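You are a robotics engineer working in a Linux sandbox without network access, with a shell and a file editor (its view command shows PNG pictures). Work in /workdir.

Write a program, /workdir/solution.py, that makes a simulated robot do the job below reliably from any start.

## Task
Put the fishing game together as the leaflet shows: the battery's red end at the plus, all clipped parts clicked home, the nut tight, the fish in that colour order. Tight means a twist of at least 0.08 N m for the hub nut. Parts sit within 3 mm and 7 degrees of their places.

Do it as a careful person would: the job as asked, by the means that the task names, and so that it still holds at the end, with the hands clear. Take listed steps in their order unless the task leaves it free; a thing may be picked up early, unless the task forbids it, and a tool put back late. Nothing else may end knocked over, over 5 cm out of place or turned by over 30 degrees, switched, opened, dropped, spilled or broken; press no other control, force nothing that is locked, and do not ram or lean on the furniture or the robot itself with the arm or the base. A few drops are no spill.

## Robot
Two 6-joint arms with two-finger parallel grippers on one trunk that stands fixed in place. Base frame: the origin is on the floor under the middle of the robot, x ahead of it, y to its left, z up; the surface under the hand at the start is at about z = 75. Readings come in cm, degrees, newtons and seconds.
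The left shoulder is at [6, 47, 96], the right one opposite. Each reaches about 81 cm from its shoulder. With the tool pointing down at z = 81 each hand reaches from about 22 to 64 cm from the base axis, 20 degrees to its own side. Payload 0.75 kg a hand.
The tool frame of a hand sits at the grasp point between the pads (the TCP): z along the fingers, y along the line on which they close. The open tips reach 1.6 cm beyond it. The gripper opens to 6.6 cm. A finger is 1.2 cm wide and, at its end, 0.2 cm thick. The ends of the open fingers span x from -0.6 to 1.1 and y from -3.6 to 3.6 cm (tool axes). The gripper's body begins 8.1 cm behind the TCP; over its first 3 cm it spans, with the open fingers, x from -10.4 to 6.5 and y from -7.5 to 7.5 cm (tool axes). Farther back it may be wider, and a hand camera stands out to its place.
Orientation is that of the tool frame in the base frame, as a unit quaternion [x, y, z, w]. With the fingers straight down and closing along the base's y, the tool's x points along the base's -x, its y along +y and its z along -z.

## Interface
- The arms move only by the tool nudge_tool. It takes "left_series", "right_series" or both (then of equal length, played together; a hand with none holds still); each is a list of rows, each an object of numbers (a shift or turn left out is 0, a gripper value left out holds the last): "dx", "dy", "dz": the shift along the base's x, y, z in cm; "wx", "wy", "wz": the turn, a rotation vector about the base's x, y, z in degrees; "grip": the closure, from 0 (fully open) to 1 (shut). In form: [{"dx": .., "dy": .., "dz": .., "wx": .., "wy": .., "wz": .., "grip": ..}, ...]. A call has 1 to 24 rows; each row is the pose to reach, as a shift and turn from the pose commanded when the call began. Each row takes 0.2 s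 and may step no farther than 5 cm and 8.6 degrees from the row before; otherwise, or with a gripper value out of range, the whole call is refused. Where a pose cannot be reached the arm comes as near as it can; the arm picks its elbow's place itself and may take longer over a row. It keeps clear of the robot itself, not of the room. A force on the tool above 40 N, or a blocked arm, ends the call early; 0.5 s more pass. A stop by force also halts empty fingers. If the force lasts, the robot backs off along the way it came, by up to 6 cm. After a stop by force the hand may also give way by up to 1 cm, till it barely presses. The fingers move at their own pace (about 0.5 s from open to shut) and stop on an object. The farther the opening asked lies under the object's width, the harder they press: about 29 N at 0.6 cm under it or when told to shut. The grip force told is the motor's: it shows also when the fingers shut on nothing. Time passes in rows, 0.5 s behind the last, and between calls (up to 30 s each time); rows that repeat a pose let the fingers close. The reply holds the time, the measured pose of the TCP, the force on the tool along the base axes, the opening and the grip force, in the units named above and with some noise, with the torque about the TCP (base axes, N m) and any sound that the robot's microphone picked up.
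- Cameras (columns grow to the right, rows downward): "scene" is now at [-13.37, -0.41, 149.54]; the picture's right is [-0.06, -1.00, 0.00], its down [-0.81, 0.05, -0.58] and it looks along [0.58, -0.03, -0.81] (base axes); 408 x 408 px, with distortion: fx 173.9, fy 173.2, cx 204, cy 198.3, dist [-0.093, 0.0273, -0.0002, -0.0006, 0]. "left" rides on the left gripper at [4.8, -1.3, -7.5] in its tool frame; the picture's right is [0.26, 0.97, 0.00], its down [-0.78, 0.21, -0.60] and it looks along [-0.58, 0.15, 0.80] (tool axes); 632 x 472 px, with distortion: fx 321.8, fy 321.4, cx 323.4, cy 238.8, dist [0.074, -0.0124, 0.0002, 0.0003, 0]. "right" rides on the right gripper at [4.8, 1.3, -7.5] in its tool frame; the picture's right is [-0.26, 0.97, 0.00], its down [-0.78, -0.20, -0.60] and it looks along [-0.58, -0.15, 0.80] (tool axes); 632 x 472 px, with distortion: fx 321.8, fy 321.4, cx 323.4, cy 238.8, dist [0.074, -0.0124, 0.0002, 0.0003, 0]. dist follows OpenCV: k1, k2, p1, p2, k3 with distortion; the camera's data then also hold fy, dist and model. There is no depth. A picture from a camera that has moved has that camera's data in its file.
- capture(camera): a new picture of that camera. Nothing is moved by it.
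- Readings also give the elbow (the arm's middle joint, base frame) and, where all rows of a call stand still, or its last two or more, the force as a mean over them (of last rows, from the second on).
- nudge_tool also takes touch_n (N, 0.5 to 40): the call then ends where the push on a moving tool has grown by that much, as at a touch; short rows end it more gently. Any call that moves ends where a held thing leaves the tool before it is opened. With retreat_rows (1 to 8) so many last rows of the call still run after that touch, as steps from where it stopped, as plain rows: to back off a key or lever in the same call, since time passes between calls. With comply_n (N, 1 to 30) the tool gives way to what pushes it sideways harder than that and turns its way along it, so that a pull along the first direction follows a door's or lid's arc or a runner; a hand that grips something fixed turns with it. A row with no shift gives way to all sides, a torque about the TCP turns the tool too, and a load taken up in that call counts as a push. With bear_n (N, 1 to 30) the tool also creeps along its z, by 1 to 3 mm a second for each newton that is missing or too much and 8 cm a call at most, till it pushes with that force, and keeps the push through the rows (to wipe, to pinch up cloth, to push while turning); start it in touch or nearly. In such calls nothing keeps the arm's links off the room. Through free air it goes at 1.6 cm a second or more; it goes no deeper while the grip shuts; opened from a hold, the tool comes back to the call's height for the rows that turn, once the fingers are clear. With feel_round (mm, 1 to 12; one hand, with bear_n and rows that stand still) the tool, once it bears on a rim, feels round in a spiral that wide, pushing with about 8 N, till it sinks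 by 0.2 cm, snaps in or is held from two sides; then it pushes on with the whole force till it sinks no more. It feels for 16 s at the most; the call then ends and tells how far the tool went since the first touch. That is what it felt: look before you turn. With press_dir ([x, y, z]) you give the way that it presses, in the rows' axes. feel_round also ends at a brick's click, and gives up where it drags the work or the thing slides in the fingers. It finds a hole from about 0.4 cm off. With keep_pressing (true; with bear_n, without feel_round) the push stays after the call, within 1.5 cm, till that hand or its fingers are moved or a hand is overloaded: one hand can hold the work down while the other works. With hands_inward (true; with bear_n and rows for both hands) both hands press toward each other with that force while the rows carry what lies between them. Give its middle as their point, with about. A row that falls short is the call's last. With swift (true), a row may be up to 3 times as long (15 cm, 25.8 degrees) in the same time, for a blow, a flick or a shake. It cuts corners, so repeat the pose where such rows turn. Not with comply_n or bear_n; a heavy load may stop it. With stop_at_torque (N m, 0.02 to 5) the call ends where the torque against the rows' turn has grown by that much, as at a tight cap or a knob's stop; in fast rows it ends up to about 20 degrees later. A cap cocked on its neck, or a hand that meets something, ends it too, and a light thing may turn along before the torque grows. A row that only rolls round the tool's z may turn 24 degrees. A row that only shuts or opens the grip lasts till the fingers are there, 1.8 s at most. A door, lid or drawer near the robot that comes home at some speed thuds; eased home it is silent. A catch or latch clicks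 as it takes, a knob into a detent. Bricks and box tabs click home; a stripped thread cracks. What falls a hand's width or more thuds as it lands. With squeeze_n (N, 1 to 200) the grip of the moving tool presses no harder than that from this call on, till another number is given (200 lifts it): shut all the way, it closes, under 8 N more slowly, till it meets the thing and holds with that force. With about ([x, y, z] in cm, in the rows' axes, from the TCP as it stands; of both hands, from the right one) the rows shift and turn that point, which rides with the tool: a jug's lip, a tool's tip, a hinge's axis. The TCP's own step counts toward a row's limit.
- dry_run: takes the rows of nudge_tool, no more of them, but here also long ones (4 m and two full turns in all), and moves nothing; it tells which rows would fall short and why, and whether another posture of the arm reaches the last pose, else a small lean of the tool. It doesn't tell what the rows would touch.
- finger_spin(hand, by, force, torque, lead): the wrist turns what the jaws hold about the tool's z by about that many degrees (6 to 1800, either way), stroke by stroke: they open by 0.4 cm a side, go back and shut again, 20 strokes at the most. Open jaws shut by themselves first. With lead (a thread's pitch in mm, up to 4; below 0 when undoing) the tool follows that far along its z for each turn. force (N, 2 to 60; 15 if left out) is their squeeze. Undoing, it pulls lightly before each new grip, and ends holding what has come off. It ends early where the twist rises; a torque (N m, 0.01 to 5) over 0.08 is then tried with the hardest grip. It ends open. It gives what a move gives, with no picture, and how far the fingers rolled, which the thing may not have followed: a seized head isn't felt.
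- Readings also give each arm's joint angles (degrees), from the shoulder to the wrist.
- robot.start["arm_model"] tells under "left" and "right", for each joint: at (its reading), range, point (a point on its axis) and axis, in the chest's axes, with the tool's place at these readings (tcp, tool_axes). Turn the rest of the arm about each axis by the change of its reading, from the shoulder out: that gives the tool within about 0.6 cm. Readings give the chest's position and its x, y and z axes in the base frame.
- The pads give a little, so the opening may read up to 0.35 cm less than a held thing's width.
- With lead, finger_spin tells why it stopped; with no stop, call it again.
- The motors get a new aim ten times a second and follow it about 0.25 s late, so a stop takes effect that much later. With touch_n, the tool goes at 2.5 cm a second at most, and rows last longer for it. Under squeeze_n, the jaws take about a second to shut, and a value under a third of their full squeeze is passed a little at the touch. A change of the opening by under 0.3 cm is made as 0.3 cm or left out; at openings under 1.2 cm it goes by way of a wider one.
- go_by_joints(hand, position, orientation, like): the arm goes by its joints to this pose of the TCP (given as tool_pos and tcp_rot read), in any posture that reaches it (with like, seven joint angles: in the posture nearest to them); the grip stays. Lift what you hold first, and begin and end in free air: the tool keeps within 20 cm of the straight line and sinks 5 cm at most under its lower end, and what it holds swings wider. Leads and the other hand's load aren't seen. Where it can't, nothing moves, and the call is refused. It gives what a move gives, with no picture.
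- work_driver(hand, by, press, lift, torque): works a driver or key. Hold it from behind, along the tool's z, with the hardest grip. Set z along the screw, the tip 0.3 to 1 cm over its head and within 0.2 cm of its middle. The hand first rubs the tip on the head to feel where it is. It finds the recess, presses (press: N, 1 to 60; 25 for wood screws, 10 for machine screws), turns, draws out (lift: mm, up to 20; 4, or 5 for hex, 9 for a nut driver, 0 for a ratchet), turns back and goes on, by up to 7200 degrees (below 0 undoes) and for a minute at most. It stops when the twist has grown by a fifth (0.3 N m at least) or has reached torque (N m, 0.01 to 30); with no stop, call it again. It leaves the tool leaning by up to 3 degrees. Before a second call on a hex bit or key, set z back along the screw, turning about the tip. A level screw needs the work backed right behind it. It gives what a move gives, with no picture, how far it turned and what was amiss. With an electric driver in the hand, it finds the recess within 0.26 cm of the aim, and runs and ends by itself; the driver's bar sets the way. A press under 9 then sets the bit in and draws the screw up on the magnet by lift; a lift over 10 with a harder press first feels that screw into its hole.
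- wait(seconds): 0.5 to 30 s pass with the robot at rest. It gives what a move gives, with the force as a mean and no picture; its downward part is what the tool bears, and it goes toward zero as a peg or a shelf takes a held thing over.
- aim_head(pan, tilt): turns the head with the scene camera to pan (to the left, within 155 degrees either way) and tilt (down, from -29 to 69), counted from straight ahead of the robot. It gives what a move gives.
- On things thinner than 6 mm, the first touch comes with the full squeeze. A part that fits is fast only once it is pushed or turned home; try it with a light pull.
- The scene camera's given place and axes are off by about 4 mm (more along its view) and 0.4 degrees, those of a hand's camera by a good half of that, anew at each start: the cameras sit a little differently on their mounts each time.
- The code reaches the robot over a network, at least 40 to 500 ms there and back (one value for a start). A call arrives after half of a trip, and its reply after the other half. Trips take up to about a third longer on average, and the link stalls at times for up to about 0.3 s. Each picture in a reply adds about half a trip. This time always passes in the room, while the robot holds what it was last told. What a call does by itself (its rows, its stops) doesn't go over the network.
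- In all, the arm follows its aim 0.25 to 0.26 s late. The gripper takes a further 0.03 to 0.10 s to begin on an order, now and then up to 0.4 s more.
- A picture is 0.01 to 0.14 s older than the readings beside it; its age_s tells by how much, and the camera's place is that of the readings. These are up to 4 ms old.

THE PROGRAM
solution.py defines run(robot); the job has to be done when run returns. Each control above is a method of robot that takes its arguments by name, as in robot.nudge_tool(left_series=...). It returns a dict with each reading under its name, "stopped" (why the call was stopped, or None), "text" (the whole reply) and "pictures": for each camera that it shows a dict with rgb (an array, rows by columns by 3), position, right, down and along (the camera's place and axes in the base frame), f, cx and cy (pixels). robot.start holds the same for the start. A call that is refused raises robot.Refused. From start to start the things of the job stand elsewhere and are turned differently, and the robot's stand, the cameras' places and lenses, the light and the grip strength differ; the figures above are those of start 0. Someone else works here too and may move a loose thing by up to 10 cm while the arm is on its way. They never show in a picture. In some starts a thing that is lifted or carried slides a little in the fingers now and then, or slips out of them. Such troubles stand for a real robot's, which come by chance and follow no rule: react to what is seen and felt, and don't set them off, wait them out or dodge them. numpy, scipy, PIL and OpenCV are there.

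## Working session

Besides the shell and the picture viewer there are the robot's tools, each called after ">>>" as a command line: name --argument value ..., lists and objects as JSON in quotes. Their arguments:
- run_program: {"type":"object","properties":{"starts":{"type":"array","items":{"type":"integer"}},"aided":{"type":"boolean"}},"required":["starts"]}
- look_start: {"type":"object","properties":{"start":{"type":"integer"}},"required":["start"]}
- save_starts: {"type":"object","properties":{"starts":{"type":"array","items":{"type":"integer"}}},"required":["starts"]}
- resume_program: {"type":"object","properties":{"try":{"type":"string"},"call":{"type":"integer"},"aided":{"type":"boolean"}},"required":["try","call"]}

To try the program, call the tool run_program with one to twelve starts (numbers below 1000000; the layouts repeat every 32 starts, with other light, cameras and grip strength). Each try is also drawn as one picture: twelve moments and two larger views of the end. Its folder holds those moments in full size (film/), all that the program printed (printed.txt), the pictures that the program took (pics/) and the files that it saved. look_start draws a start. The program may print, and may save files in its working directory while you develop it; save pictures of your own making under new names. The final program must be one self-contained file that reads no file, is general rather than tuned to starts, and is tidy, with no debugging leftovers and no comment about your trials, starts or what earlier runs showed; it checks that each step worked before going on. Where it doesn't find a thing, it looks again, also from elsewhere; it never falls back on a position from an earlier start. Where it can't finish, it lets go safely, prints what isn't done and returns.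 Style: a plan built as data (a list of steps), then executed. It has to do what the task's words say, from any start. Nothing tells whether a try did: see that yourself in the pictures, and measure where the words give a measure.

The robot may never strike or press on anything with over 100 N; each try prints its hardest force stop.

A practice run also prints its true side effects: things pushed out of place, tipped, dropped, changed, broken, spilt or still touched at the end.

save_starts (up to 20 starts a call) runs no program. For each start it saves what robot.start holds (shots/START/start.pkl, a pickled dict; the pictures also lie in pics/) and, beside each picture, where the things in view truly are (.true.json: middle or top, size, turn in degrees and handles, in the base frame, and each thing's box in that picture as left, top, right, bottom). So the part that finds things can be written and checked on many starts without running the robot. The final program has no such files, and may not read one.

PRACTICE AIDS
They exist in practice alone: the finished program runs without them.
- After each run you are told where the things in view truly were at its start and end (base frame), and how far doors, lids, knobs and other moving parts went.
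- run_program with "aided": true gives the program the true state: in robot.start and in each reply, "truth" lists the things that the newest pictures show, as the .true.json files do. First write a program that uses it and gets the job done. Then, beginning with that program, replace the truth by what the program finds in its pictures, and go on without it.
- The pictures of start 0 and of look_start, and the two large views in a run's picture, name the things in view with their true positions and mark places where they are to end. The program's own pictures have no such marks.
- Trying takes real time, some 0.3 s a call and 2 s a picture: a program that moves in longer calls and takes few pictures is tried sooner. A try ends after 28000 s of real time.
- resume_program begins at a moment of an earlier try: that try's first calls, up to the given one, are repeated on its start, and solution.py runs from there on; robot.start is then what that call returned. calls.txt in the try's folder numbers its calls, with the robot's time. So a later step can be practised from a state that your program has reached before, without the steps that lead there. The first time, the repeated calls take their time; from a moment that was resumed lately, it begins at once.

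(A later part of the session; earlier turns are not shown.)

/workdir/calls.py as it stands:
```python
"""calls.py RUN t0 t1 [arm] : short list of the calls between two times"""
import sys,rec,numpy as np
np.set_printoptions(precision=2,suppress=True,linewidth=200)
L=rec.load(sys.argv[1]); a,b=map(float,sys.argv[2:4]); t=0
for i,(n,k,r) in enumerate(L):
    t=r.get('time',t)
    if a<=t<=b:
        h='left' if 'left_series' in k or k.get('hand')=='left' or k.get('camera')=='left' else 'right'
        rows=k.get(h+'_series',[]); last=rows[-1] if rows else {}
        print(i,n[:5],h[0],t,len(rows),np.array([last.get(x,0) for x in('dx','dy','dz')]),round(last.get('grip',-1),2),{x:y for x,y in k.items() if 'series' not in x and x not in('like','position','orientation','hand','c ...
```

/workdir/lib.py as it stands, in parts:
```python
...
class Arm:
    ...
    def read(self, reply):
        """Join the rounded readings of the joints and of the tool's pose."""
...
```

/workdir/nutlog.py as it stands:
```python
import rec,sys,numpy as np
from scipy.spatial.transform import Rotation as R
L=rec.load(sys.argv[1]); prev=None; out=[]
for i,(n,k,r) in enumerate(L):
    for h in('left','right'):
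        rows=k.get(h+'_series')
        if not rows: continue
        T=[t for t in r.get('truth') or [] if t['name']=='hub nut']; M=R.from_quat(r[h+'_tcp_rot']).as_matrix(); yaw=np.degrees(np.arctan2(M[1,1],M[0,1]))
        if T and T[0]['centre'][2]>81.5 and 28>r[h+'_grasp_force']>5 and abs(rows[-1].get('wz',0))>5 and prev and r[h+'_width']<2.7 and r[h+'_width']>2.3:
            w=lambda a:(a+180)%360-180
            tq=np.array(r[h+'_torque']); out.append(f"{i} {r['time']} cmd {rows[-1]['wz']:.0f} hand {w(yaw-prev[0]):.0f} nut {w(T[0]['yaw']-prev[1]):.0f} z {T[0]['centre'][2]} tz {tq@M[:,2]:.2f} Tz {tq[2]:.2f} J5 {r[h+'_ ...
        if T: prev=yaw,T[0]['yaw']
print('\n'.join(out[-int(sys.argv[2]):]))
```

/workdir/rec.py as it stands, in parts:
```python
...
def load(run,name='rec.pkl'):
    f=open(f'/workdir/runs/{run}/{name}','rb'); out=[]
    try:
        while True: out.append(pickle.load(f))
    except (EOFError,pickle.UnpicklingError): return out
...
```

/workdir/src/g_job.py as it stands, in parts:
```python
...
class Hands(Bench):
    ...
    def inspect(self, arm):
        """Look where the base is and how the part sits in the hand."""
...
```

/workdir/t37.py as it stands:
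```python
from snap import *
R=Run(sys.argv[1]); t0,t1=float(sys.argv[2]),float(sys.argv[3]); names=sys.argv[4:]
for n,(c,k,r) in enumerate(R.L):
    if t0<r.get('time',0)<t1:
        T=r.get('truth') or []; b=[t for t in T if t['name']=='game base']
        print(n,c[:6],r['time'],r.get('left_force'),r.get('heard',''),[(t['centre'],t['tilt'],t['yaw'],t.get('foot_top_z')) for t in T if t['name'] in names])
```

```bash
cd /workdir && grep -n "turned\|STOP\|MISSED" runs/035_start69/log.txt | cut -c1-200; grep -n "turned\|STOP\|MISSED" runs/034_start6/log.txt | cut -c1-200 | tail -8;  grep -n "turned\|STOP\|MISSED" runs/034_start19/log.txt | cut -c1-200 | tail -24
```

```text
74:  grip [-0.01  0.06 -0.04] 2.49 13.2[0.14, 0.11]  turned 312 [-0.04  0.    0.07] 2.46 twist 0.06 0 [-4.9, 3.9, 6.7] 460.8 
75:  grip [ 0.05 -0.01  0.18] 2.49 13.8[0.12, 0.05]  turned 624 [ 0.03 -0.01  0.31] 2.49 twist 0.01 0 [-4.7, 3.2, 5.5] 498.6 
76:  grip [-0.03 -0.01  0.15] 2.52 14.1[0.06, 0.12]  turned 936 [ 0.03 -0.02  0.27] 2.52 twist 0.02 0 [-4.6, 4.0, 2.7] 534.5 
77:  grip [ 0.13 -0.14  0.46] 2.46 13.1[0.09, 0.1]  turned 1248 [ 0.2  -0.05  0.53] 2.46 twist 0.03 0 [-2.9, -0.4, 2.3] 568.9 
78:  grip [ 0.02 -0.01  0.24] 2.52 13.7[0.13, 0.11]  turned 1560 [ 0.04 -0.01  0.34] 2.52 twist 0.05 0 [-4.7, 2.3, 2.6] 602.9 
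79:  grip [ 0.04 -0.08  0.11] 2.49 13.8[0.13, 0.07]  turned 1872 [0.09 0.01 0.2 ] 2.46 twist 0.03 0 [-6.2, 4.7, 2.1] 638.0 
80:  grip [ 0.05 -0.02  0.04] 2.49 14.1[0.09, 0.12]  turned 2010 [ 0.04 -0.    0.08] 2.49 twist 0.04 0 [3.4, -3.2, 0.1] 667.9 
81:  grip [-0.06  0.03  0.26] 2.49 14.0[0.14, 0.1]  turned 2052 [0.01 0.09 0.27] 2.49 twist 0.05 0 [-7.2, 4.6, 0.3] 678.3 
82:  grip [-0.    0.01  0.38] 2.49 14.2[0.1, 0.07]  turned 2094 [ 0.04 -0.03  0.38] 2.46 twist 0.02 0 [-1.5, 1.2, -0.7] 688.5 
83:  grip [-0.02 -0.1   0.39] 2.46 13.9[0.11, 0.08]  turned 2136 [-0.03 -0.06  0.36] 2.46 twist 0.03 0 [-8.0, 8.0, 0.3] 699.2 
84:  grip [-0.06 -0.07  0.42] 2.46 14.4  STOP stopped in row 6 (left hand): the torque grew by the amount asked; the commanded pose is now the measured one []
85:[-0.03, -0.02]  turned 2166 [-0.03 -0.04  0.4 ] 2.46 twist -0.09 1 [2.9, -1.8, -0.2] 710.8 
86:  grip [-0.08  0.11 -0.2 ] 2.46 19.7[0.1, 0.1]  turned 2190 [ 0.    0.63 -0.24] 2.34 twist 0.03 0 [1.7, -2.9, 3.8] 732.8 
87:  grip [ 0.    0.17 -0.06] 2.46 13.7[0.12, 0.13]  turned 2232 [ 0.63  0.64 -0.08] 2.13 twist 0.06 0 [-1.4, -1.4, -0.2] 743.2 
88:  grip [-0.    0.05 -0.05] 2.52 14.0  STOP stopped in row 5 (left hand): the torque grew by the amount asked; the commanded pose is now the measured one []
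89:[0.02, -0.02]  turned 2256 [ 0.13  0.08 -0.02] 2.46 twist -0.06 1 [2.9, -1.5, 0.0] 753.0 
90:  grip [ 0.03  0.01 -0.01] 2.49 19.5[0.28, 0.3]  turned 2280 [-0.06 -0.03 -0.04] 2.46 twist 0.23 2 [9.4, -9.7, -3.2] 760.3 
84:  grip [0.05 0.01 0.03] 2.5 14.5[0.06, 0.06]  turned 1590 [0.08 0.02 0.19] 2.5 twist 0.01 0 [-4.7, 4.8, 2.6] 735.3 
85:  grip [ 0.06 -0.1   0.12] 2.5 14.3[0.12, 0.12]  turned 1908 [ 0.13 -0.04  0.23] 2.5 twist 0.07 0 [-6.5, 7.4, 2.5] 773.6 
86:  grip [ 0.04 -0.07  0.19] 2.46 14.0[0.17, 0.14]  turned 2010 [-0.09 -0.01  0.21] 2.46 twist 0.11 1 [10.1, -13.1, -2.7] 800.3 
87:  grip [ 0.07  0.04 -0.  ] 2.46 19.4[0.1, 0.1]  turned 2034 [ 0.08 -0.    0.01] 2.46 twist 0.06 0 [-3.6, 6.0, 3.5] 810.6 
88:  grip [0.01 0.   0.1 ] 2.46 16.0[0.12, 0.08]  turned 2076 [ 0.04 -0.    0.11] 2.46 twist 0.05 0 [4.8, -7.9, -4.5] 821.3 
89:  grip [0.01 0.05 0.31] 2.46 16.3[0.1, 0.08]  turned 2118 [0.08 0.1  0.32] 2.46 twist 0.04 0 [0.2, -2.6, -0.4] 831.6 
90:  grip [-0.03 -0.02  0.  ] 2.46 14.0[0.2, 0.17]  turned 2160 [-0.04 -0.03  0.02] 2.46 twist 0.14 1 [-6.2, 6.8, 1.5] 842.6 
91:  grip [-0.15 -0.05  0.12] 2.46 19.7[0.29, 0.27]  turned 2184 [-0.57 -0.15  0.13] 2.34 twist 0.23 2 [1.2, -0.9, 0.5] 851.3 
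91:  grip [-0.02  0.01  0.03] 2.51 13.6[0.07, 0.03]  turned 2094 [0.03 0.02 0.02] 2.51 twist -0.05 0 [3.0, -4.2, -4.5] 910.2 
92:  grip [-0.02  0.1  -0.06] 2.49 14.3[0.04, 0.0]  turned 2136 [ 0.04  0.17 -0.01] 2.49 twist -0.08 0 [-8.4, 7.6, 1.4] 921.1 
93:  grip [-0.02  0.05  0.13] 2.49 13.9[0.2, 0.22]  turned 2178 [-0.04 -0.03  0.14] 2.47 twist 0.11 1 [-11.4, 9.7, 0.1] 934.9 
94:  grip [0.08 0.02 0.04] 2.51 19.0[0.1, 0.11]  turned 2202 [0.03 0.01 0.06] 2.45 twist 0.0 0 [8.5, -11.6, -1.4] 953.8 
95:  grip [0.09 0.04 0.02] 2.47 16.4  STOP stopped in row 3 (left hand): the torque grew by the amount asked; the commanded pose is now the measured one []
96:[-0.0, -0.04]  turned 2208 [0.25 0.01 0.02] 2.45 twist -0.13 1 [1.9, -1.5, -0.2] 963.5 
97:  grip [-0.06 -0.01 -0.1 ] 2.45 20.2[0.1, 0.1]  turned 2232 [ 0.   0.  -0.1] 2.45 twist -0.0 0 [3.9, -5.1, -1.2] 973.7 
98:  grip [ 0.01  0.   -0.15] 2.47 14.2  STOP stopped in row 3 (left hand): the torque grew by the amount asked; the commanded pose is now the measured one []
99:[-0.05, -0.0]  turned 2238 [-0.01  0.04 -0.15] 2.47 twist -0.13 1 [-1.7, 2.5, -0.1] 983.6 
100:  grip [ 0.01  0.01 -0.17] 2.45 19.3[0.09, 0.04]  turned 2262 [-0.05  0.06 -0.16] 2.45 twist -0.04 0 [7.5, -9.4, -0.3] 991.4 
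101:  grip [-0.04  0.04 -0.26] 2.47 14.1  STOP stopped in row 7 (left hand): the torque grew by the amount asked; the commanded pose is now the measured one []
102:[-0.04, 0.01]  turned 2298 [-0.02  0.12 -0.23] 2.45 twist -0.12 1 [1.2, -1.0, 0.2] 1003.0 
103:  grip [ 0.04 -0.04 -0.21] 2.45 19.3[0.11, 0.09]  turned 2322 [ 0.    0.05 -0.19] 2.45 twist -0.0 0 [-10.1, 7.8, 2.5] 1012.3 
104:  grip [ 0.04 -0.03 -0.06] 2.47 14.8[0.21, 0.21]  turned 2346 [-0.09 -0.1  -0.05] 2.51 twist 0.11 1 [-12.0, 11.3, 1.6] 1022.1 
105:  grip [-0.02  0.07 -0.16] 2.45 20.3[0.08, 0.08]  turned 2370 [-0.17 -0.01 -0.16] 2.45 twist -0.02 0 [8.3, -11.4, -2.5] 1040.8 
106:  grip [ 0.01  0.04 -0.09] 2.49 14.8  STOP stopped in row 3 (left hand): the torque grew by the amount asked; the commanded pose is now the measured one []
107:[0.0, -0.02]  turned 2376 [ 0.18 -0.   -0.1 ] 2.47 twist -0.11 1 [0.5, -0.4, -0.4] 1054.7 
108:  grip [-0.04  0.01 -0.15] 2.45 19.5[0.08, 0.09]  turned 2400 [-0.13  0.05 -0.14] 2.45 twist -0.02 0 [8.2, -9.4, -2.8] 1064.5 
109:  grip [ 0.01 -0.01  0.13] 2.47 15.7  STOP stopped in row 3 (left hand): the torque grew by the amount asked; the commanded pose is now the measured one []
110:[-0.02, 0.0]  turned 2406 [ 0.15 -0.07  0.12] 2.45 twist -0.11 1 [2.8, -2.8, -0.3] 1079.0 
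111:  grip [ 0.06 -0.04  0.04] 2.45 19.2[0.12, 0.11]  turned 2430 [-0.01  0.01  0.03] 2.45 twist 0.01 0 [7.3, -9.4, 0.0] 1088.4 
112:  grip [-0.04  0.02 -0.03] 2.47 14.7[0.25, 0.24]  turned 2472 [-0.   -0.07 -0.09] 2.49 twist 0.14 1 [-9.1, 7.2, 2.5] 1098.8 
113:  grip [-0.01 -0.02 -0.09] 2.49 19.3[0.31, 0.28]  turned 2496 [-0.03 -0.07 -0.11] 2.45 twist 0.19 2 [-9.3, 6.8, -0.1] 1109.6 
234:  STOP stopped in row 11 (right hand): the force on the tool passed its limit at 40 N (the readings are from after the stop); the commanded pose is now the measured one []
```

```bash
cd /workdir && python3 nutlog.py 034_start19 26; python3 nutlog.py 035_start69 12; python3 t37.py 034_start19 925 1000 "hub nut" | cut -c1-150
```

```text
363 794.4 cmd -24 hand -24 nut -24 z 82.5 tz -0.10 Tz 0.12 J5 -89.2 f 16.0  
373 818.9 cmd -143 hand -143 nut -144 z 82.2 tz -0.10 Tz 0.10 J5 -66.9 f 14.7  
374 820.6 cmd -24 hand -24 nut -24 z 82.2 tz -0.06 Tz 0.09 J5 -89.1 f 14.7  
384 844.1 cmd -143 hand -143 nut -143 z 82.2 tz -0.08 Tz 0.10 J5 -67.2 f 14.7  
385 845.8 cmd -24 hand -24 nut -24 z 82.2 tz -0.14 Tz 0.16 J5 -89.2 f 14.1  
396 872.4 cmd -143 hand -143 nut -144 z 82.2 tz -0.06 Tz 0.09 J5 -67.3 f 13.8  
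397 874.1 cmd -18 hand -18 nut -18 z 82.1 tz -0.07 Tz 0.10 J5 -84.4 f 14.2  
409 896.9 cmd -42 hand -42 nut -42 z 82.1 tz -0.04 Tz 0.08 J5 51.2 f 15.0  
415 907.4 cmd -42 hand -42 nut -41 z 82.1 tz -0.01 Tz 0.03 J5 1.3 f 14.1  
421 918.2 cmd -42 hand -42 nut -41 z 82.1 tz -0.07 Tz 0.09 J5 -48.5 f 14.0  
429 932.0 cmd -42 hand -42 nut -38 z 82.1 tz -0.25 Tz 0.26 J5 -89.1 f 13.9  
439 951.0 cmd -24 hand -24 nut -9 z 82.1 tz -0.12 Tz 0.14 J5 70.0 f 18.6  
445 959.5 cmd -42 hand -7 nut 0 z 82.1 tz 0.09 Tz -0.12 J5 63.0 f 16.7 stopped in row 3 (left hand):  
453 970.8 cmd -24 hand -24 nut 0 z 82.1 tz -0.14 Tz 0.14 J5 37.4 f 18.9  
459 979.7 cmd -41 hand -7 nut 0 z 82.1 tz 0.11 Tz -0.14 J5 28.3 f 15.1 stopped in row 3 (left hand):  
465 988.5 cmd -22 hand -22 nut 0 z 82.1 tz -0.08 Tz 0.11 J5 1.1 f 20.4  
471 999.0 cmd -41 hand -35 nut 0 z 82.1 tz 0.14 Tz -0.19 J5 -42.0 f 13.8 stopped in row 7 (left hand):  
479 1009.5 cmd -24 hand -24 nut 0 z 82.1 tz -0.10 Tz 0.12 J5 -66.9 f 19.4  
485 1019.3 cmd -24 hand -23 nut -1 z 82.1 tz -0.20 Tz 0.22 J5 -89.3 f 16.1  
495 1038.0 cmd -24 hand -24 nut 0 z 82.1 tz -0.11 Tz 0.15 J5 69.9 f 19.8  
505 1050.7 cmd -42 hand -8 nut 0 z 82.1 tz 0.06 Tz -0.09 J5 61.9 f 14.1 stopped in row 3 (left hand):  
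513 1061.6 cmd -24 hand -24 nut 0 z 82.1 tz -0.12 Tz 0.14 J5 37.9 f 20.3  
523 1075.0 cmd -42 hand -7 nut 0 z 82.1 tz 0.07 Tz -0.11 J5 29.5 f 15.7 stopped in row 3 (left hand):  
531 1085.5 cmd -24 hand -24 nut 0 z 82.1 tz -0.11 Tz 0.13 J5 1.3 f 20.1  
537 1096.0 cmd -42 hand -41 nut -1 z 82.1 tz -0.29 Tz 0.32 J5 -48.6 f 15.3  
545 1106.8 cmd -24 hand -23 nut -1 z 82.1 tz -0.32 Tz 0.35 J5 -72.5 f 18.6  
313 600.7 cmd -24 hand -24 nut -24 z 82.3 tz -0.13 Tz 0.13 J5 -156.3 f 13.9  
326 628.9 cmd -144 hand -144 nut -145 z 82.2 tz -0.08 Tz 0.08 J5 11.7 f 13.9  
327 634.3 cmd -144 hand -144 nut -144 z 82.2 tz -0.15 Tz 0.15 J5 -132.2 f 17.3  
328 635.8 cmd -24 hand -24 nut -24 z 82.2 tz -0.13 Tz 0.13 J5 -156.2 f 16.8  
341 665.8 cmd -138 hand -138 nut -138 z 82.1 tz -0.11 Tz 0.11 J5 17.8 f 13.6  
350 676.1 cmd -42 hand -42 nut -41 z 82.1 tz -0.11 Tz 0.11 J5 -24.2 f 13.7  
358 686.3 cmd -42 hand -42 nut -41 z 82.1 tz -0.08 Tz 0.08 J5 -66.4 f 16.6  
366 697.1 cmd -43 hand -42 nut -41 z 82.1 tz -0.12 Tz 0.12 J5 -108.1 f 13.8  
374 707.9 cmd -42 hand -32 nut -28 z 82.1 tz 0.21 Tz -0.21 J5 -140.8 f 14.3 stopped in row 6 (left hand):  
387 730.7 cmd -24 hand -23 nut 0 z 82.1 tz -0.06 Tz 0.06 J5 131.9 f 17.4  
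403 750.0 cmd -42 hand -21 nut 0 z 82.1 tz 0.19 Tz -0.19 J5 68.4 f 16.4 stopped in row 5 (left hand):  
411 758.2 cmd -24 hand -23 nut -1 z 82.1 tz -0.28 Tz 0.28 J5 42.1 f 18.5  
427 nudge_ 926.5 [-2.2, 2.7, 0.0]  [([46.3, 3.8, 82.1], 0, 129.0, [81.4, 82.8])]
428 nudge_ 927.6 [-2.2, 1.8, -0.8]  [([46.3, 3.8, 82.1], 0, 129.0, [81.4, 82.8])]
429 nudge_ 932.0 [-13.4, 10.4, 0.1]  [([46.3, 3.8, 82.1], 0, 91.0, [81.4, 82.8])]
430 wait 933.4 [-12.1, 9.9, 0.0]  [([46.3, 3.8, 82.1], 0, 91.0, [81.4, 82.8])]
431 wait 934.9 [-11.4, 9.7, 0.1]  [([46.3, 3.8, 82.1], 0, 91.0, [81.4, 82.8])]
432 nudge_ 936.0 [8.8, -8.4, -1.2]  [([46.3, 3.8, 82.1], 0, 91.0, [81.4, 82.8])]
433 nudge_ 937.1 [10.6, -8.5, -0.5]  [([46.3, 3.8, 82.1], 0, 91.0, [81.4, 82.8])]
434 nudge_ 942.9 [-7.8, 10.7, 1.0]  [([46.3, 3.8, 82.1], 0, 91.0, [81.4, 82.8])]
435 nudge_ 945.0 [-2.0, 3.9, 1.3]  [([46.3, 3.8, 82.1], 0, 91.0, [81.4, 82.8])]
436 nudge_ 946.5 [-9.1, 11.8, 0.8]  [([46.3, 3.8, 82.1], 0, 91.0, [81.4, 82.8])]
437 nudge_ 948.1 [-5.7, 8.0, 0.1]  [([46.2, 3.8, 82.1], 0, 92.0, [81.4, 82.8])]
438 nudge_ 949.2 [-5.0, 6.0, -0.3]  [([46.2, 3.8, 82.1], 0, 92.0, [81.4, 82.8])]
439 nudge_ 951.0 [9.0, -13.6, -0.2]  [([46.3, 3.8, 82.1], 0, 83.0, [81.4, 82.8])]
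440 wait 952.4 [9.9, -13.1, -0.7]  [([46.3, 3.8, 82.1], 0, 83.0, [81.4, 82.8])]
441 wait 953.8 [8.5, -11.6, -1.4]  [([46.3, 3.8, 82.1], 0, 83.0, [81.4, 82.8])]
442 nudge_ 955.0 [1.0, -0.2, -1.5]  [([46.3, 3.8, 82.1], 0, 83.0, [81.4, 82.8])]
443 nudge_ 956.1 [1.1, -2.5, -1.0]  [([46.3, 3.8, 82.1], 0, 83.0, [81.4, 82.8])]
444 nudge_ 958.0 [6.1, -9.1, 0.6]  [([46.3, 3.8, 82.1], 0, 83.0, [81.4, 82.8])]
445 nudge_ 959.5 [-6.8, 10.5, -0.3]  [([46.3, 3.8, 82.1], 0, 83.0, [81.4, 82.8])]
446 go_by_ 960.6 [1.8, -2.2, -0.3]  [([46.3, 3.8, 82.1], 0, 83.0, [81.4, 82.8])]
447 wait 962.1 [1.7, -2.3, 0.0]  [([46.3, 3.8, 82.1], 0, 83.0, [81.4, 82.8])]
448 wait 963.5 [1.9, -1.5, -0.2]  [([46.3, 3.8, 82.1], 0, 83.0, [81.4, 82.8])]
449 nudge_ 965.2 [1.1, -1.7, -0.8]  [([46.3, 3.8, 82.1], 0, 83.0, [81.4, 82.8])]
450 nudge_ 966.3 [-1.5, 2.0, 1.3]  [([46.3, 3.8, 82.1], 0, 83.0, [81.4, 82.8])]
451 nudge_ 968.0 [1.7, -2.0, -0.5]  [([46.2, 3.8, 82.1], 0, 83.0, [81.4, 82.8])]
452 nudge_ 969.1 [0.7, -1.8, -0.1]  [([46.2, 3.8, 82.1], 0, 83.0, [81.4, 82.8])]
453 nudge_ 970.8 [4.1, -6.0, -0.3]  [([46.3, 3.8, 82.1], 0, 83.0, [81.4, 82.8])]
454 wait 972.2 [3.1, -5.0, -2.4]  [([46.3, 3.8, 82.1], 0, 83.0, [81.4, 82.8])]
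455 wait 973.7 [3.9, -5.1, -1.2]  [([46.3, 3.8, 82.1], 0, 83.0, [81.4, 82.8])]
456 nudge_ 975.3 [-2.0, 2.2, -1.2]  [([46.3, 3.8, 82.1], 0, 83.0, [81.4, 82.8])]
457 nudge_ 976.4 [-3.0, 2.8, -1.0]  [([46.3, 3.8, 82.1], 0, 83.0, [81.4, 82.8])]
458 nudge_ 978.1 [-1.9, 2.8, 0.9]  [([46.3, 3.8, 82.1], 0, 83.0, [81.4, 82.8])]
459 nudge_ 979.7 [-7.6, 8.8, 0.2]  [([46.2, 3.9, 82.1], 0, 83.0, [81.4, 82.8])]
460 go_by_ 980.8 [-2.2, 3.0, 0.9]  [([46.2, 3.9, 82.1], 0, 83.0, [81.4, 82.8])]
461 wait 982.2 [-2.3, 2.4, 0.0]  [([46.2, 3.9, 82.1], 0, 83.0, [81.4, 82.8])]
462 wait 983.6 [-1.7, 2.5, -0.1]  [([46.2, 3.9, 82.1], 0, 83.0, [81.4, 82.8])]
463 nudge_ 985.0 [-2.9, 3.6, -1.3]  [([46.2, 3.8, 82.1], 0, 83.0, [81.4, 82.8])]
464 nudge_ 986.8 [-2.6, 3.3, -0.2]  [([46.2, 3.9, 82.1], 0, 83.0, [81.4, 82.8])]
465 nudge_ 988.5 [7.2, -9.0, -0.7]  [([46.3, 3.8, 82.1], 0, 83.0, [81.4, 82.8])]
466 wait 989.9 [7.7, -9.0, 0.1]  [([46.3, 3.8, 82.1], 0, 83.0, [81.4, 82.8])]
467 wait 991.4 [7.5, -9.4, -0.3]  [([46.3, 3.8, 82.1], 0, 83.0, [81.4, 82.8])]
468 nudge_ 992.5 [-3.1, 3.0, -1.8]  [([46.3, 3.8, 82.1], 0, 83.0, [81.4, 82.8])]
469 nudge_ 993.6 [-2.7, 2.8, -1.3]  [([46.3, 3.8, 82.1], 0, 83.0, [81.4, 82.8])]
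470 nudge_ 995.4 [1.1, -2.0, -0.7]  [([46.3, 3.8, 82.1], 0, 83.0, [81.4, 82.8])]
471 nudge_ 999.0 [6.8, -7.1, 2.5]  [([46.3, 3.8, 82.1], 0, 83.0, [81.4, 82.8])]
```

```bash
cd /workdir && for d in runs/03[345]_*; do echo -n "$(basename $d): "; python3 - "$d" <<'EOF'
import sys,re
t=open(sys.argv[1]+'/log.txt').read()
out=[]
for m in re.finditer(r'(STOP[^\n]*\n)?[^\n]*turned (-?\d+) [^\n]*twist (\S+) (\d)',t):
    if m.group(4)!='0' or m.group(1): out.append(f"{m.group(2)}{'S' if m.group(1) else ''}({m.group(3)})")
print(' '.join(out))
EOF
done
```

```text
033_start1: 2166S(-0.09) 2190(0.15)
033_start10: 2178(0.15) 2202(0.17)
033_start3: 2280(0.11) 2316S(-0.1) 2340(0.1)
033_start32: 2178(0.17) 2202(0.14)
033_start37: 2160S(-0.09) 2184(0.15)
033_start4: 2190S(-0.01) 2256(0.25) 2280(0.11)
033_start50: 2166S(-0.15) 2190(0.26)
033_start7: 1440(0.1) 2160(0.17) 2184(0.18)
034_start11: 2178(0.18) 2202(0.28)
034_start12: 2166S(-0.1) 2196S(-0.06) 2220(0.15)
034_start13: 2190S(-0.12) 2214(0.18)
034_start14: 2178S(-0.06) 2244(0.21) 2268(0.29)
034_start15: 2178(0.12) 2202(0.27)
034_start17: 2172S(-0.1) 2196(0.19)
034_start19: 2178(0.11) 2208S(-0.13) 2238S(-0.13) 2298S(-0.12) 2346(0.11) 2376S(-0.11) 2406S(-0.11) 2472(0.14) 2496(0.19)
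034_start21: 354S(-0.12) 378(0.2) 402(0.15) 426(0.11)
034_start6: 318(0.11) 2010(0.11) 2160(0.14) 2184(0.23)
034_start9: 2178S(-0.01) 2202(0.11)
035_start66: 2166S(-0.03) 2190(0.3)
035_start69: 2166S(-0.09) 2256S(-0.06) 2280(0.23)
035_start72: 2220S(-0.07) 2244(0.23)
035_start77: 2196S(-0.18) 2220(0.2)
035_start78: 2166S(-0.02) 2190(0.24)
035_start80: 2220(0.16) 2244(0.2)
035_start82: 2166S(-0.12) 2190(0.16)
035_start83: 2178S(-0.1) 2202(0.2)
035_start84: 2178S(-0.09) 2202(0.17)
035_start85: 2178(0.16) 2202(0.11)
```

```bash
cd /workdir && grep -n "does not go in" -B32 -A14 runs/035_start82/log.txt | cut -c1-210
```

```text
67-  refit nut 0.72 0.72 0.85 [-0.06  0.06  0.06] [-0.06  3.86  7.76] 1 #28 true [0.0, 3.8, 7.7] t0
68-===== nut 0 456.6 522.3
69-  stroke left 312 tilt 0
70-[0.12, 0.16] friction 0.13768325173676493
71-  grip [ 0.05 -0.01  0.09] 2.51 14.3[0.12, 0.1]  turned 312 [ 0.01 -0.05  0.23] 2.5 twist -0.03 0 [-1.9, 3.2, 4.6] 566.1 
72-  grip [0.01 0.   0.06] 2.46 14.2[0.17, 0.15]  turned 624 [ 0.   -0.03  0.19] 2.45 twist 0.02 0 [-0.5, -1.0, 8.8] 606.1 
73-  grip [ 0.04 -0.1   0.3 ] 2.52 14.2[0.08, 0.1]  turned 936 [ 0.06 -0.08  0.4 ] 2.52 twist -0.04 0 [-2.2, 0.6, 0.6] 648.0 
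74-  grip [-0.06  0.04  0.12] 2.46 14.3[0.15, 0.15]  turned 1248 [-0.08 -0.03  0.22] 2.46 twist 0.01 0 [0.4, -0.4, 2.3] 690.0 
75-  grip [0.02 0.01 0.09] 2.49 14.7[0.16, 0.13]  turned 1560 [-0.03 -0.02  0.21] 2.48 twist 0.01 0 [-4.1, 3.3, 4.0] 731.0 
76-  grip [0.   0.07 0.08] 2.52 14.5[0.08, 0.04]  turned 1872 [-0.09 -0.01  0.18] 2.52 twist -0.08 0 [-3.8, 3.3, 1.9] 777.0 
77-  grip [-0.   -0.08  0.06] 2.46 14.7[0.13, 0.12]  turned 2010 [-0.01 -0.05  0.11] 2.46 twist -0.02 0 [1.4, -2.2, 4.8] 810.1 
78-  grip [-0.09  0.03  0.11] 2.46 14.2[0.11, 0.09]  turned 2052 [-0.    0.11  0.11] 2.46 twist -0.03 0 [0.1, -3.5, 2.1] 825.2 
79-  grip [ 0.01 -0.03  0.28] 2.46 14.3[0.21, 0.15]  turned 2094 [ 0.06 -0.01  0.28] 2.46 twist 0.04 0 [-1.6, 2.3, 0.2] 837.5 
80-  grip [-0.   -0.11  0.14] 2.45 14.8[0.1, 0.07]  turned 2136 [-0.   -0.08  0.15] 2.45 twist -0.05 0 [-4.0, 3.5, 0.6] 850.8 
81-  grip [-0.02 -0.1   0.28] 2.46 14.5  STOP stopped in row 7 (left hand): the torque grew by the amount asked; the commanded pose is now the measured one []
82-[0.01, 0.02]  turned 2166 [-0.09 -0.04  0.22] 2.46 twist -0.12 1 [0.1, -0.1, -1.5] 864.5 
83-  grip [ 0.01  0.   -0.08] 2.5 18.1[0.36, 0.25]  turned 2190 [-0.    0.05 -0.08] 2.45 twist 0.16 2 [5.5, -7.8, -1.2] 887.6 
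84-  refit nut 0.67 0.67 0.88 [0.01 0.03 0.05] [0.01 3.83 7.15] 0 #29 true [0.0, 3.8, 7.1] t0
85-  turntable 0.72 [0.01 3.85 4.94] -0.5
86-===== red fish 0 456.6 908.9
87-leg red fish right cost 0.0 0.0 tilt 0 None
88-  refit red fish 0.56 0.56 0.94 [0.01 0.04 0.  ] [  6.62 -24.55   3.14] 1 #30 true [6.6, -24.6, 3.1] t0
89-  at part [-0.1   0.02  0.03] width 2.42
90-  in hand 0.61 0.67 [-0.02  0.   -0.11  0.51  0.03 -0.06] base 0.53 [-0.01  0.07] [ 0.02 -2.18  8.82] #31 true [0.0, -2.1, 8.9] t1
91-  turntable 0.71 [-0.    3.79  4.94] -0.6
92-  TAP [0. 0.] rim 1.2 (-0.10 0.01 0.57) [-9.0, -15.1, -0.4]
93-  in hand 0.68 0.69 [ 0.02  0.01 -0.05  0.23 -0.13  0.02] base 0.63 [-0.01 -0.01] [-0.12 -2.46  8.11] #32 true [-0.1, -2.4, 8.1] t1
94-  turntable 0.7 [-0.    3.8   4.93] 0.5
95-  TAP [0. 0.] rim 1.2 (-0.07 0.02 0.66) [-6.0, -12.0, 2.1]
96-  in hand 0.68 0.69 [ 0.01  0.   -0.03  0.06 -0.09 -0.04] base 0.6 [0.01 0.03] [ 0.01 -2.41  8.18] #33 true [0.0, -2.3, 8.1] t1
97-  turntable 0.69 [0.02 3.78 4.93] 0.3
98-  TAP [0.03 0.03] rim 1.2 (0.13 0.03 0.98) [-1.4, -1.3, 2.9]
99:TROUBLE the red fish does not go in
100-  in hand 0.66 0.66 [ 0.01  0.01 -0.03 -0.09 -0.51  0.06] base 0.67 [-0.03  0.02] [-5.87 -5.    7.73] #34 true [-5.9, -4.9, 7.7] t1
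101-  refit red fish 0.56 0.57 0.89 [ 0.03 -0.07  0.03] [-5.88 -5.08  5.13] 1 #35 true [-5.9, -5.0, 5.1] t0
102-===== red fish 1 990.2 914.7
103-leg red fish left cost 0.0 0.0 tilt 1 None
104-  refit red fish 0.5 0.5 0.93 [0.   0.07 0.01] [-5.88 -5.01  5.14] 2 #36 true [-5.9, -5.0, 5.1] t0
105-  off part [ 0.01 -0.05  0.23] [-5.3, 9.0, 1.5]
106-  at part [-0.1   0.01 -0.11] width 2.42
107-  in hand 0.56 0.57 [ 0.03  0.01 -0.03  0.62 -0.32  0.11] base 0.59 [-0.01 -0.04] [ 0.08 -2.07  8.79] #37 true [0.1, -2.0, 8.8] t1
108-  turntable 0.81 [0.02 3.84 4.93] 1.2
109-  TAP [0. 0.] rim 1.2 (-0.00 -0.10 0.75) [-4.3, 4.0, 1.6]
110-  turntable 0.72 [-0.    3.79  4.94] -0.3
111-  refit red fish 0.52 0.52 0.95 [-0.08  0.1   0.13] [-0.12 -2.1   5.73] 2 #38 true [-0.1, -2.1, 5.6] t0
112-===== yellow fish 0 995.7 1028.2
113-leg yellow fish right cost 0.1 0.2 tilt 10 None
```

```bash
cd /workdir && python3 calls.py 035_start82 935 972 | cut -c1-170; python3 - <<'EOF'
import rec
L=rec.load('035_start82')
for n,(c,k,r) in enumerate(L):
    if 935<r.get('time',0)<972:
        print(n,r['time'],[(t['name'],t['centre'],t['tilt']) for t in r.get('truth') or [] if 'fish' in t['name'] and t['centre'][2]>80])
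EOF
```

```text
404 nudge r 938.4 21 [-6.05  8.77 -2.26] -1  [36.04, 2.83, 85.51] [0.9, 1.4, 1.9] 2.41 30.5  
405 captu r 938.4 0 [0 0 0] -1       
406 nudge r 940.7 3 [ 0.17  0.24 -0.58] -1  [36.13, 2.79, 84.42] [-8.5, -15.4, -0.9] 2.41 30.2  
407 nudge r 942.0 2 [ 0.07 -0.22 -0.59] -1  [35.91, 2.78, 83.89] [-8.4, -14.7, 0.5] 2.41 30.1  
408 nudge r 943.2 1 [ 0.08 -0.01 -0.24] -1  [35.96, 2.9, 83.77] [0.0, 0.2, 2.6] 2.41 30.2  
409 nudge r 944.9 4 [ 0.02 -0.01 -0.81] -1  [35.94, 2.78, 82.82] [-9.0, -15.1, -0.4] 2.41 29.7  
410 nudge r 946.5 3 [ 0.09  0.04 -0.7 ] -1  [36.13, 2.98, 82.48] [-1.4, 0.0, 2.4] 2.41 30.0  
411 nudge r 947.6 1 [0.12 0.27 1.07] -1  [36.13, 2.92, 82.62] [-6.9, -11.1, -0.9] 2.41 29.7  
412 nudge r 949.1 3 [-0.48 -0.07  3.29] -1  [35.9, 2.6, 84.71] [1.6, 2.4, -4.0] 2.41 29.7  
413 captu r 949.1 0 [0 0 0] -1       
414 nudge r 951.0 1 [ 0.17  0.07 -0.58] -1  [36.11, 2.93, 84.66] [6.6, 10.8, -0.5] 2.41 29.6  
415 nudge r 952.7 3 [ 0.16 -0.3  -1.96] -1  [36.09, 2.83, 84.17] [-5.5, -11.4, 0.1] 2.41 30.1  
416 nudge r 954.0 2 [-0.07  0.03 -0.36] -1  [36.06, 2.91, 83.88] [-4.1, -6.0, 2.0] 2.41 29.6  
417 nudge r 955.7 4 [ 0.06 -0.04 -0.86] -1  [36.02, 2.8, 82.86] [-6.0, -12.0, 2.1] 2.41 30.2  
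418 nudge r 957.4 3 [-0.07  0.08 -0.7 ] -1  [36.08, 2.85, 82.16] [-7.0, -11.5, 0.9] 2.41 29.9  
419 nudge r 958.5 1 [0.16 0.12 0.8 ] -1  [36.15, 2.98, 82.6] [-9.2, -14.8, -0.3] 2.41 29.3  
420 nudge r 960.0 3 [-0.3   0.03  3.57] -1  [36.02, 2.71, 84.74] [3.9, 5.8, -2.6] 2.41 30.3  
421 captu r 960.0 0 [0 0 0] -1       
422 nudge r 961.9 1 [-0.02  0.15 -0.6 ] -1  [36.04, 2.87, 84.37] [10.8, 18.0, -0.7] 2.41 30.5  
423 nudge r 963.3 2 [ 0.18 -0.27 -1.87] -1  [36.0, 2.86, 84.0] [-6.8, -11.5, 0.2] 2.41 29.5  
424 nudge r 964.6 2 [ 0.07 -0.03 -0.31] -1  [36.06, 2.78, 83.56] [-8.8, -14.6, 0.7] 2.41 29.8  
425 nudge r 966.1 3 [-0.05  0.08 -0.76] -1  [36.08, 2.99, 83.15] [-1.4, -1.3, 2.9] 2.41 29.8  
426 nudge r 967.8 4 [-0.02  0.02 -0.7 ] -1  [36.11, 3.01, 82.59] [0.8, -0.9, 2.9] 2.41 30.1  
427 nudge r 969.0 1 [0.19 0.24 1.25] -1  [36.12, 3.0, 82.57] [0.2, 0.2, -2.2] 2.41 30.0  
428 nudge r 970.5 3 [-0.22  0.13  3.5 ] -1  [36.14, 2.93, 85.0] [1.0, 1.0, -5.0] 2.41 30.5  
429 nudge r 971.6 1 [ 0.18 -0.29 -1.07] 1.0  [36.18, 3.06, 85.16] [2.1, 2.6, -2.1] 2.41 30.0  
404 938.4 [('red fish', [36.3, 2.9, 83.9], 1)]
406 940.7 [('red fish', [36.4, 2.8, 82.8], 0)]
407 942.0 [('red fish', [36.2, 2.8, 82.3], 1)]
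408 943.2 [('red fish', [36.2, 2.9, 82.2], 1)]
409 944.9 [('red fish', [36.2, 2.8, 81.2], 1)]
410 946.5 [('red fish', [36.4, 3.0, 80.9], 1)]
411 947.6 [('red fish', [36.4, 2.9, 81.0], 1)]
412 949.1 [('red fish', [36.2, 2.6, 83.1], 1)]
414 951.0 [('red fish', [36.4, 2.9, 83.0], 0)]
415 952.7 [('red fish', [36.4, 2.8, 82.6], 0)]
416 954.0 [('red fish', [36.3, 2.9, 82.3], 0)]
417 955.7 [('red fish', [36.3, 2.8, 81.3], 1)]
418 957.4 [('red fish', [36.3, 2.8, 80.6], 1)]
419 958.5 [('red fish', [36.4, 3.0, 81.0], 1)]
420 960.0 [('red fish', [36.3, 2.7, 83.1], 1)]
422 961.9 [('red fish', [36.3, 2.9, 82.8], 0)]
423 963.3 [('red fish', [36.3, 2.8, 82.4], 0)]
424 964.6 [('red fish', [36.3, 2.8, 82.0], 1)]
425 966.1 [('red fish', [36.4, 3.0, 81.5], 0)]
426 967.8 [('red fish', [36.4, 3.0, 81.0], 0)]
427 969.0 [('red fish', [36.4, 3.0, 81.0], 0)]
428 970.5 [('red fish', [36.4, 2.9, 83.4], 0)]
429 971.6 [('red fish', [36.5, 3.1, 83.6], 0)]
```

```bash
cd /workdir && cp -r src src_bak_035 && python3 - <<'EOF'
from ed import *
g='src/g_job.py'
import inspect,ed
print(inspect.getsource(ed))
EOF
```

```text
def sub(p,*pairs):
    p='/workdir/src/'+p; s=open(p).read()
    for a,b in zip(pairs[::2],pairs[1::2]):
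        assert s.count(a)==1,(s.count(a),a)
        s=s.replace(a,b)
    open(p,'w').write(s)
def between(p,a,b,new):
    p='/workdir/src/'+p; s=open(p).read(); i=s.index(a); j=s.index(b,i) if b else len(s)
    open(p,'w').write(s[:i]+new+s[j:])
```

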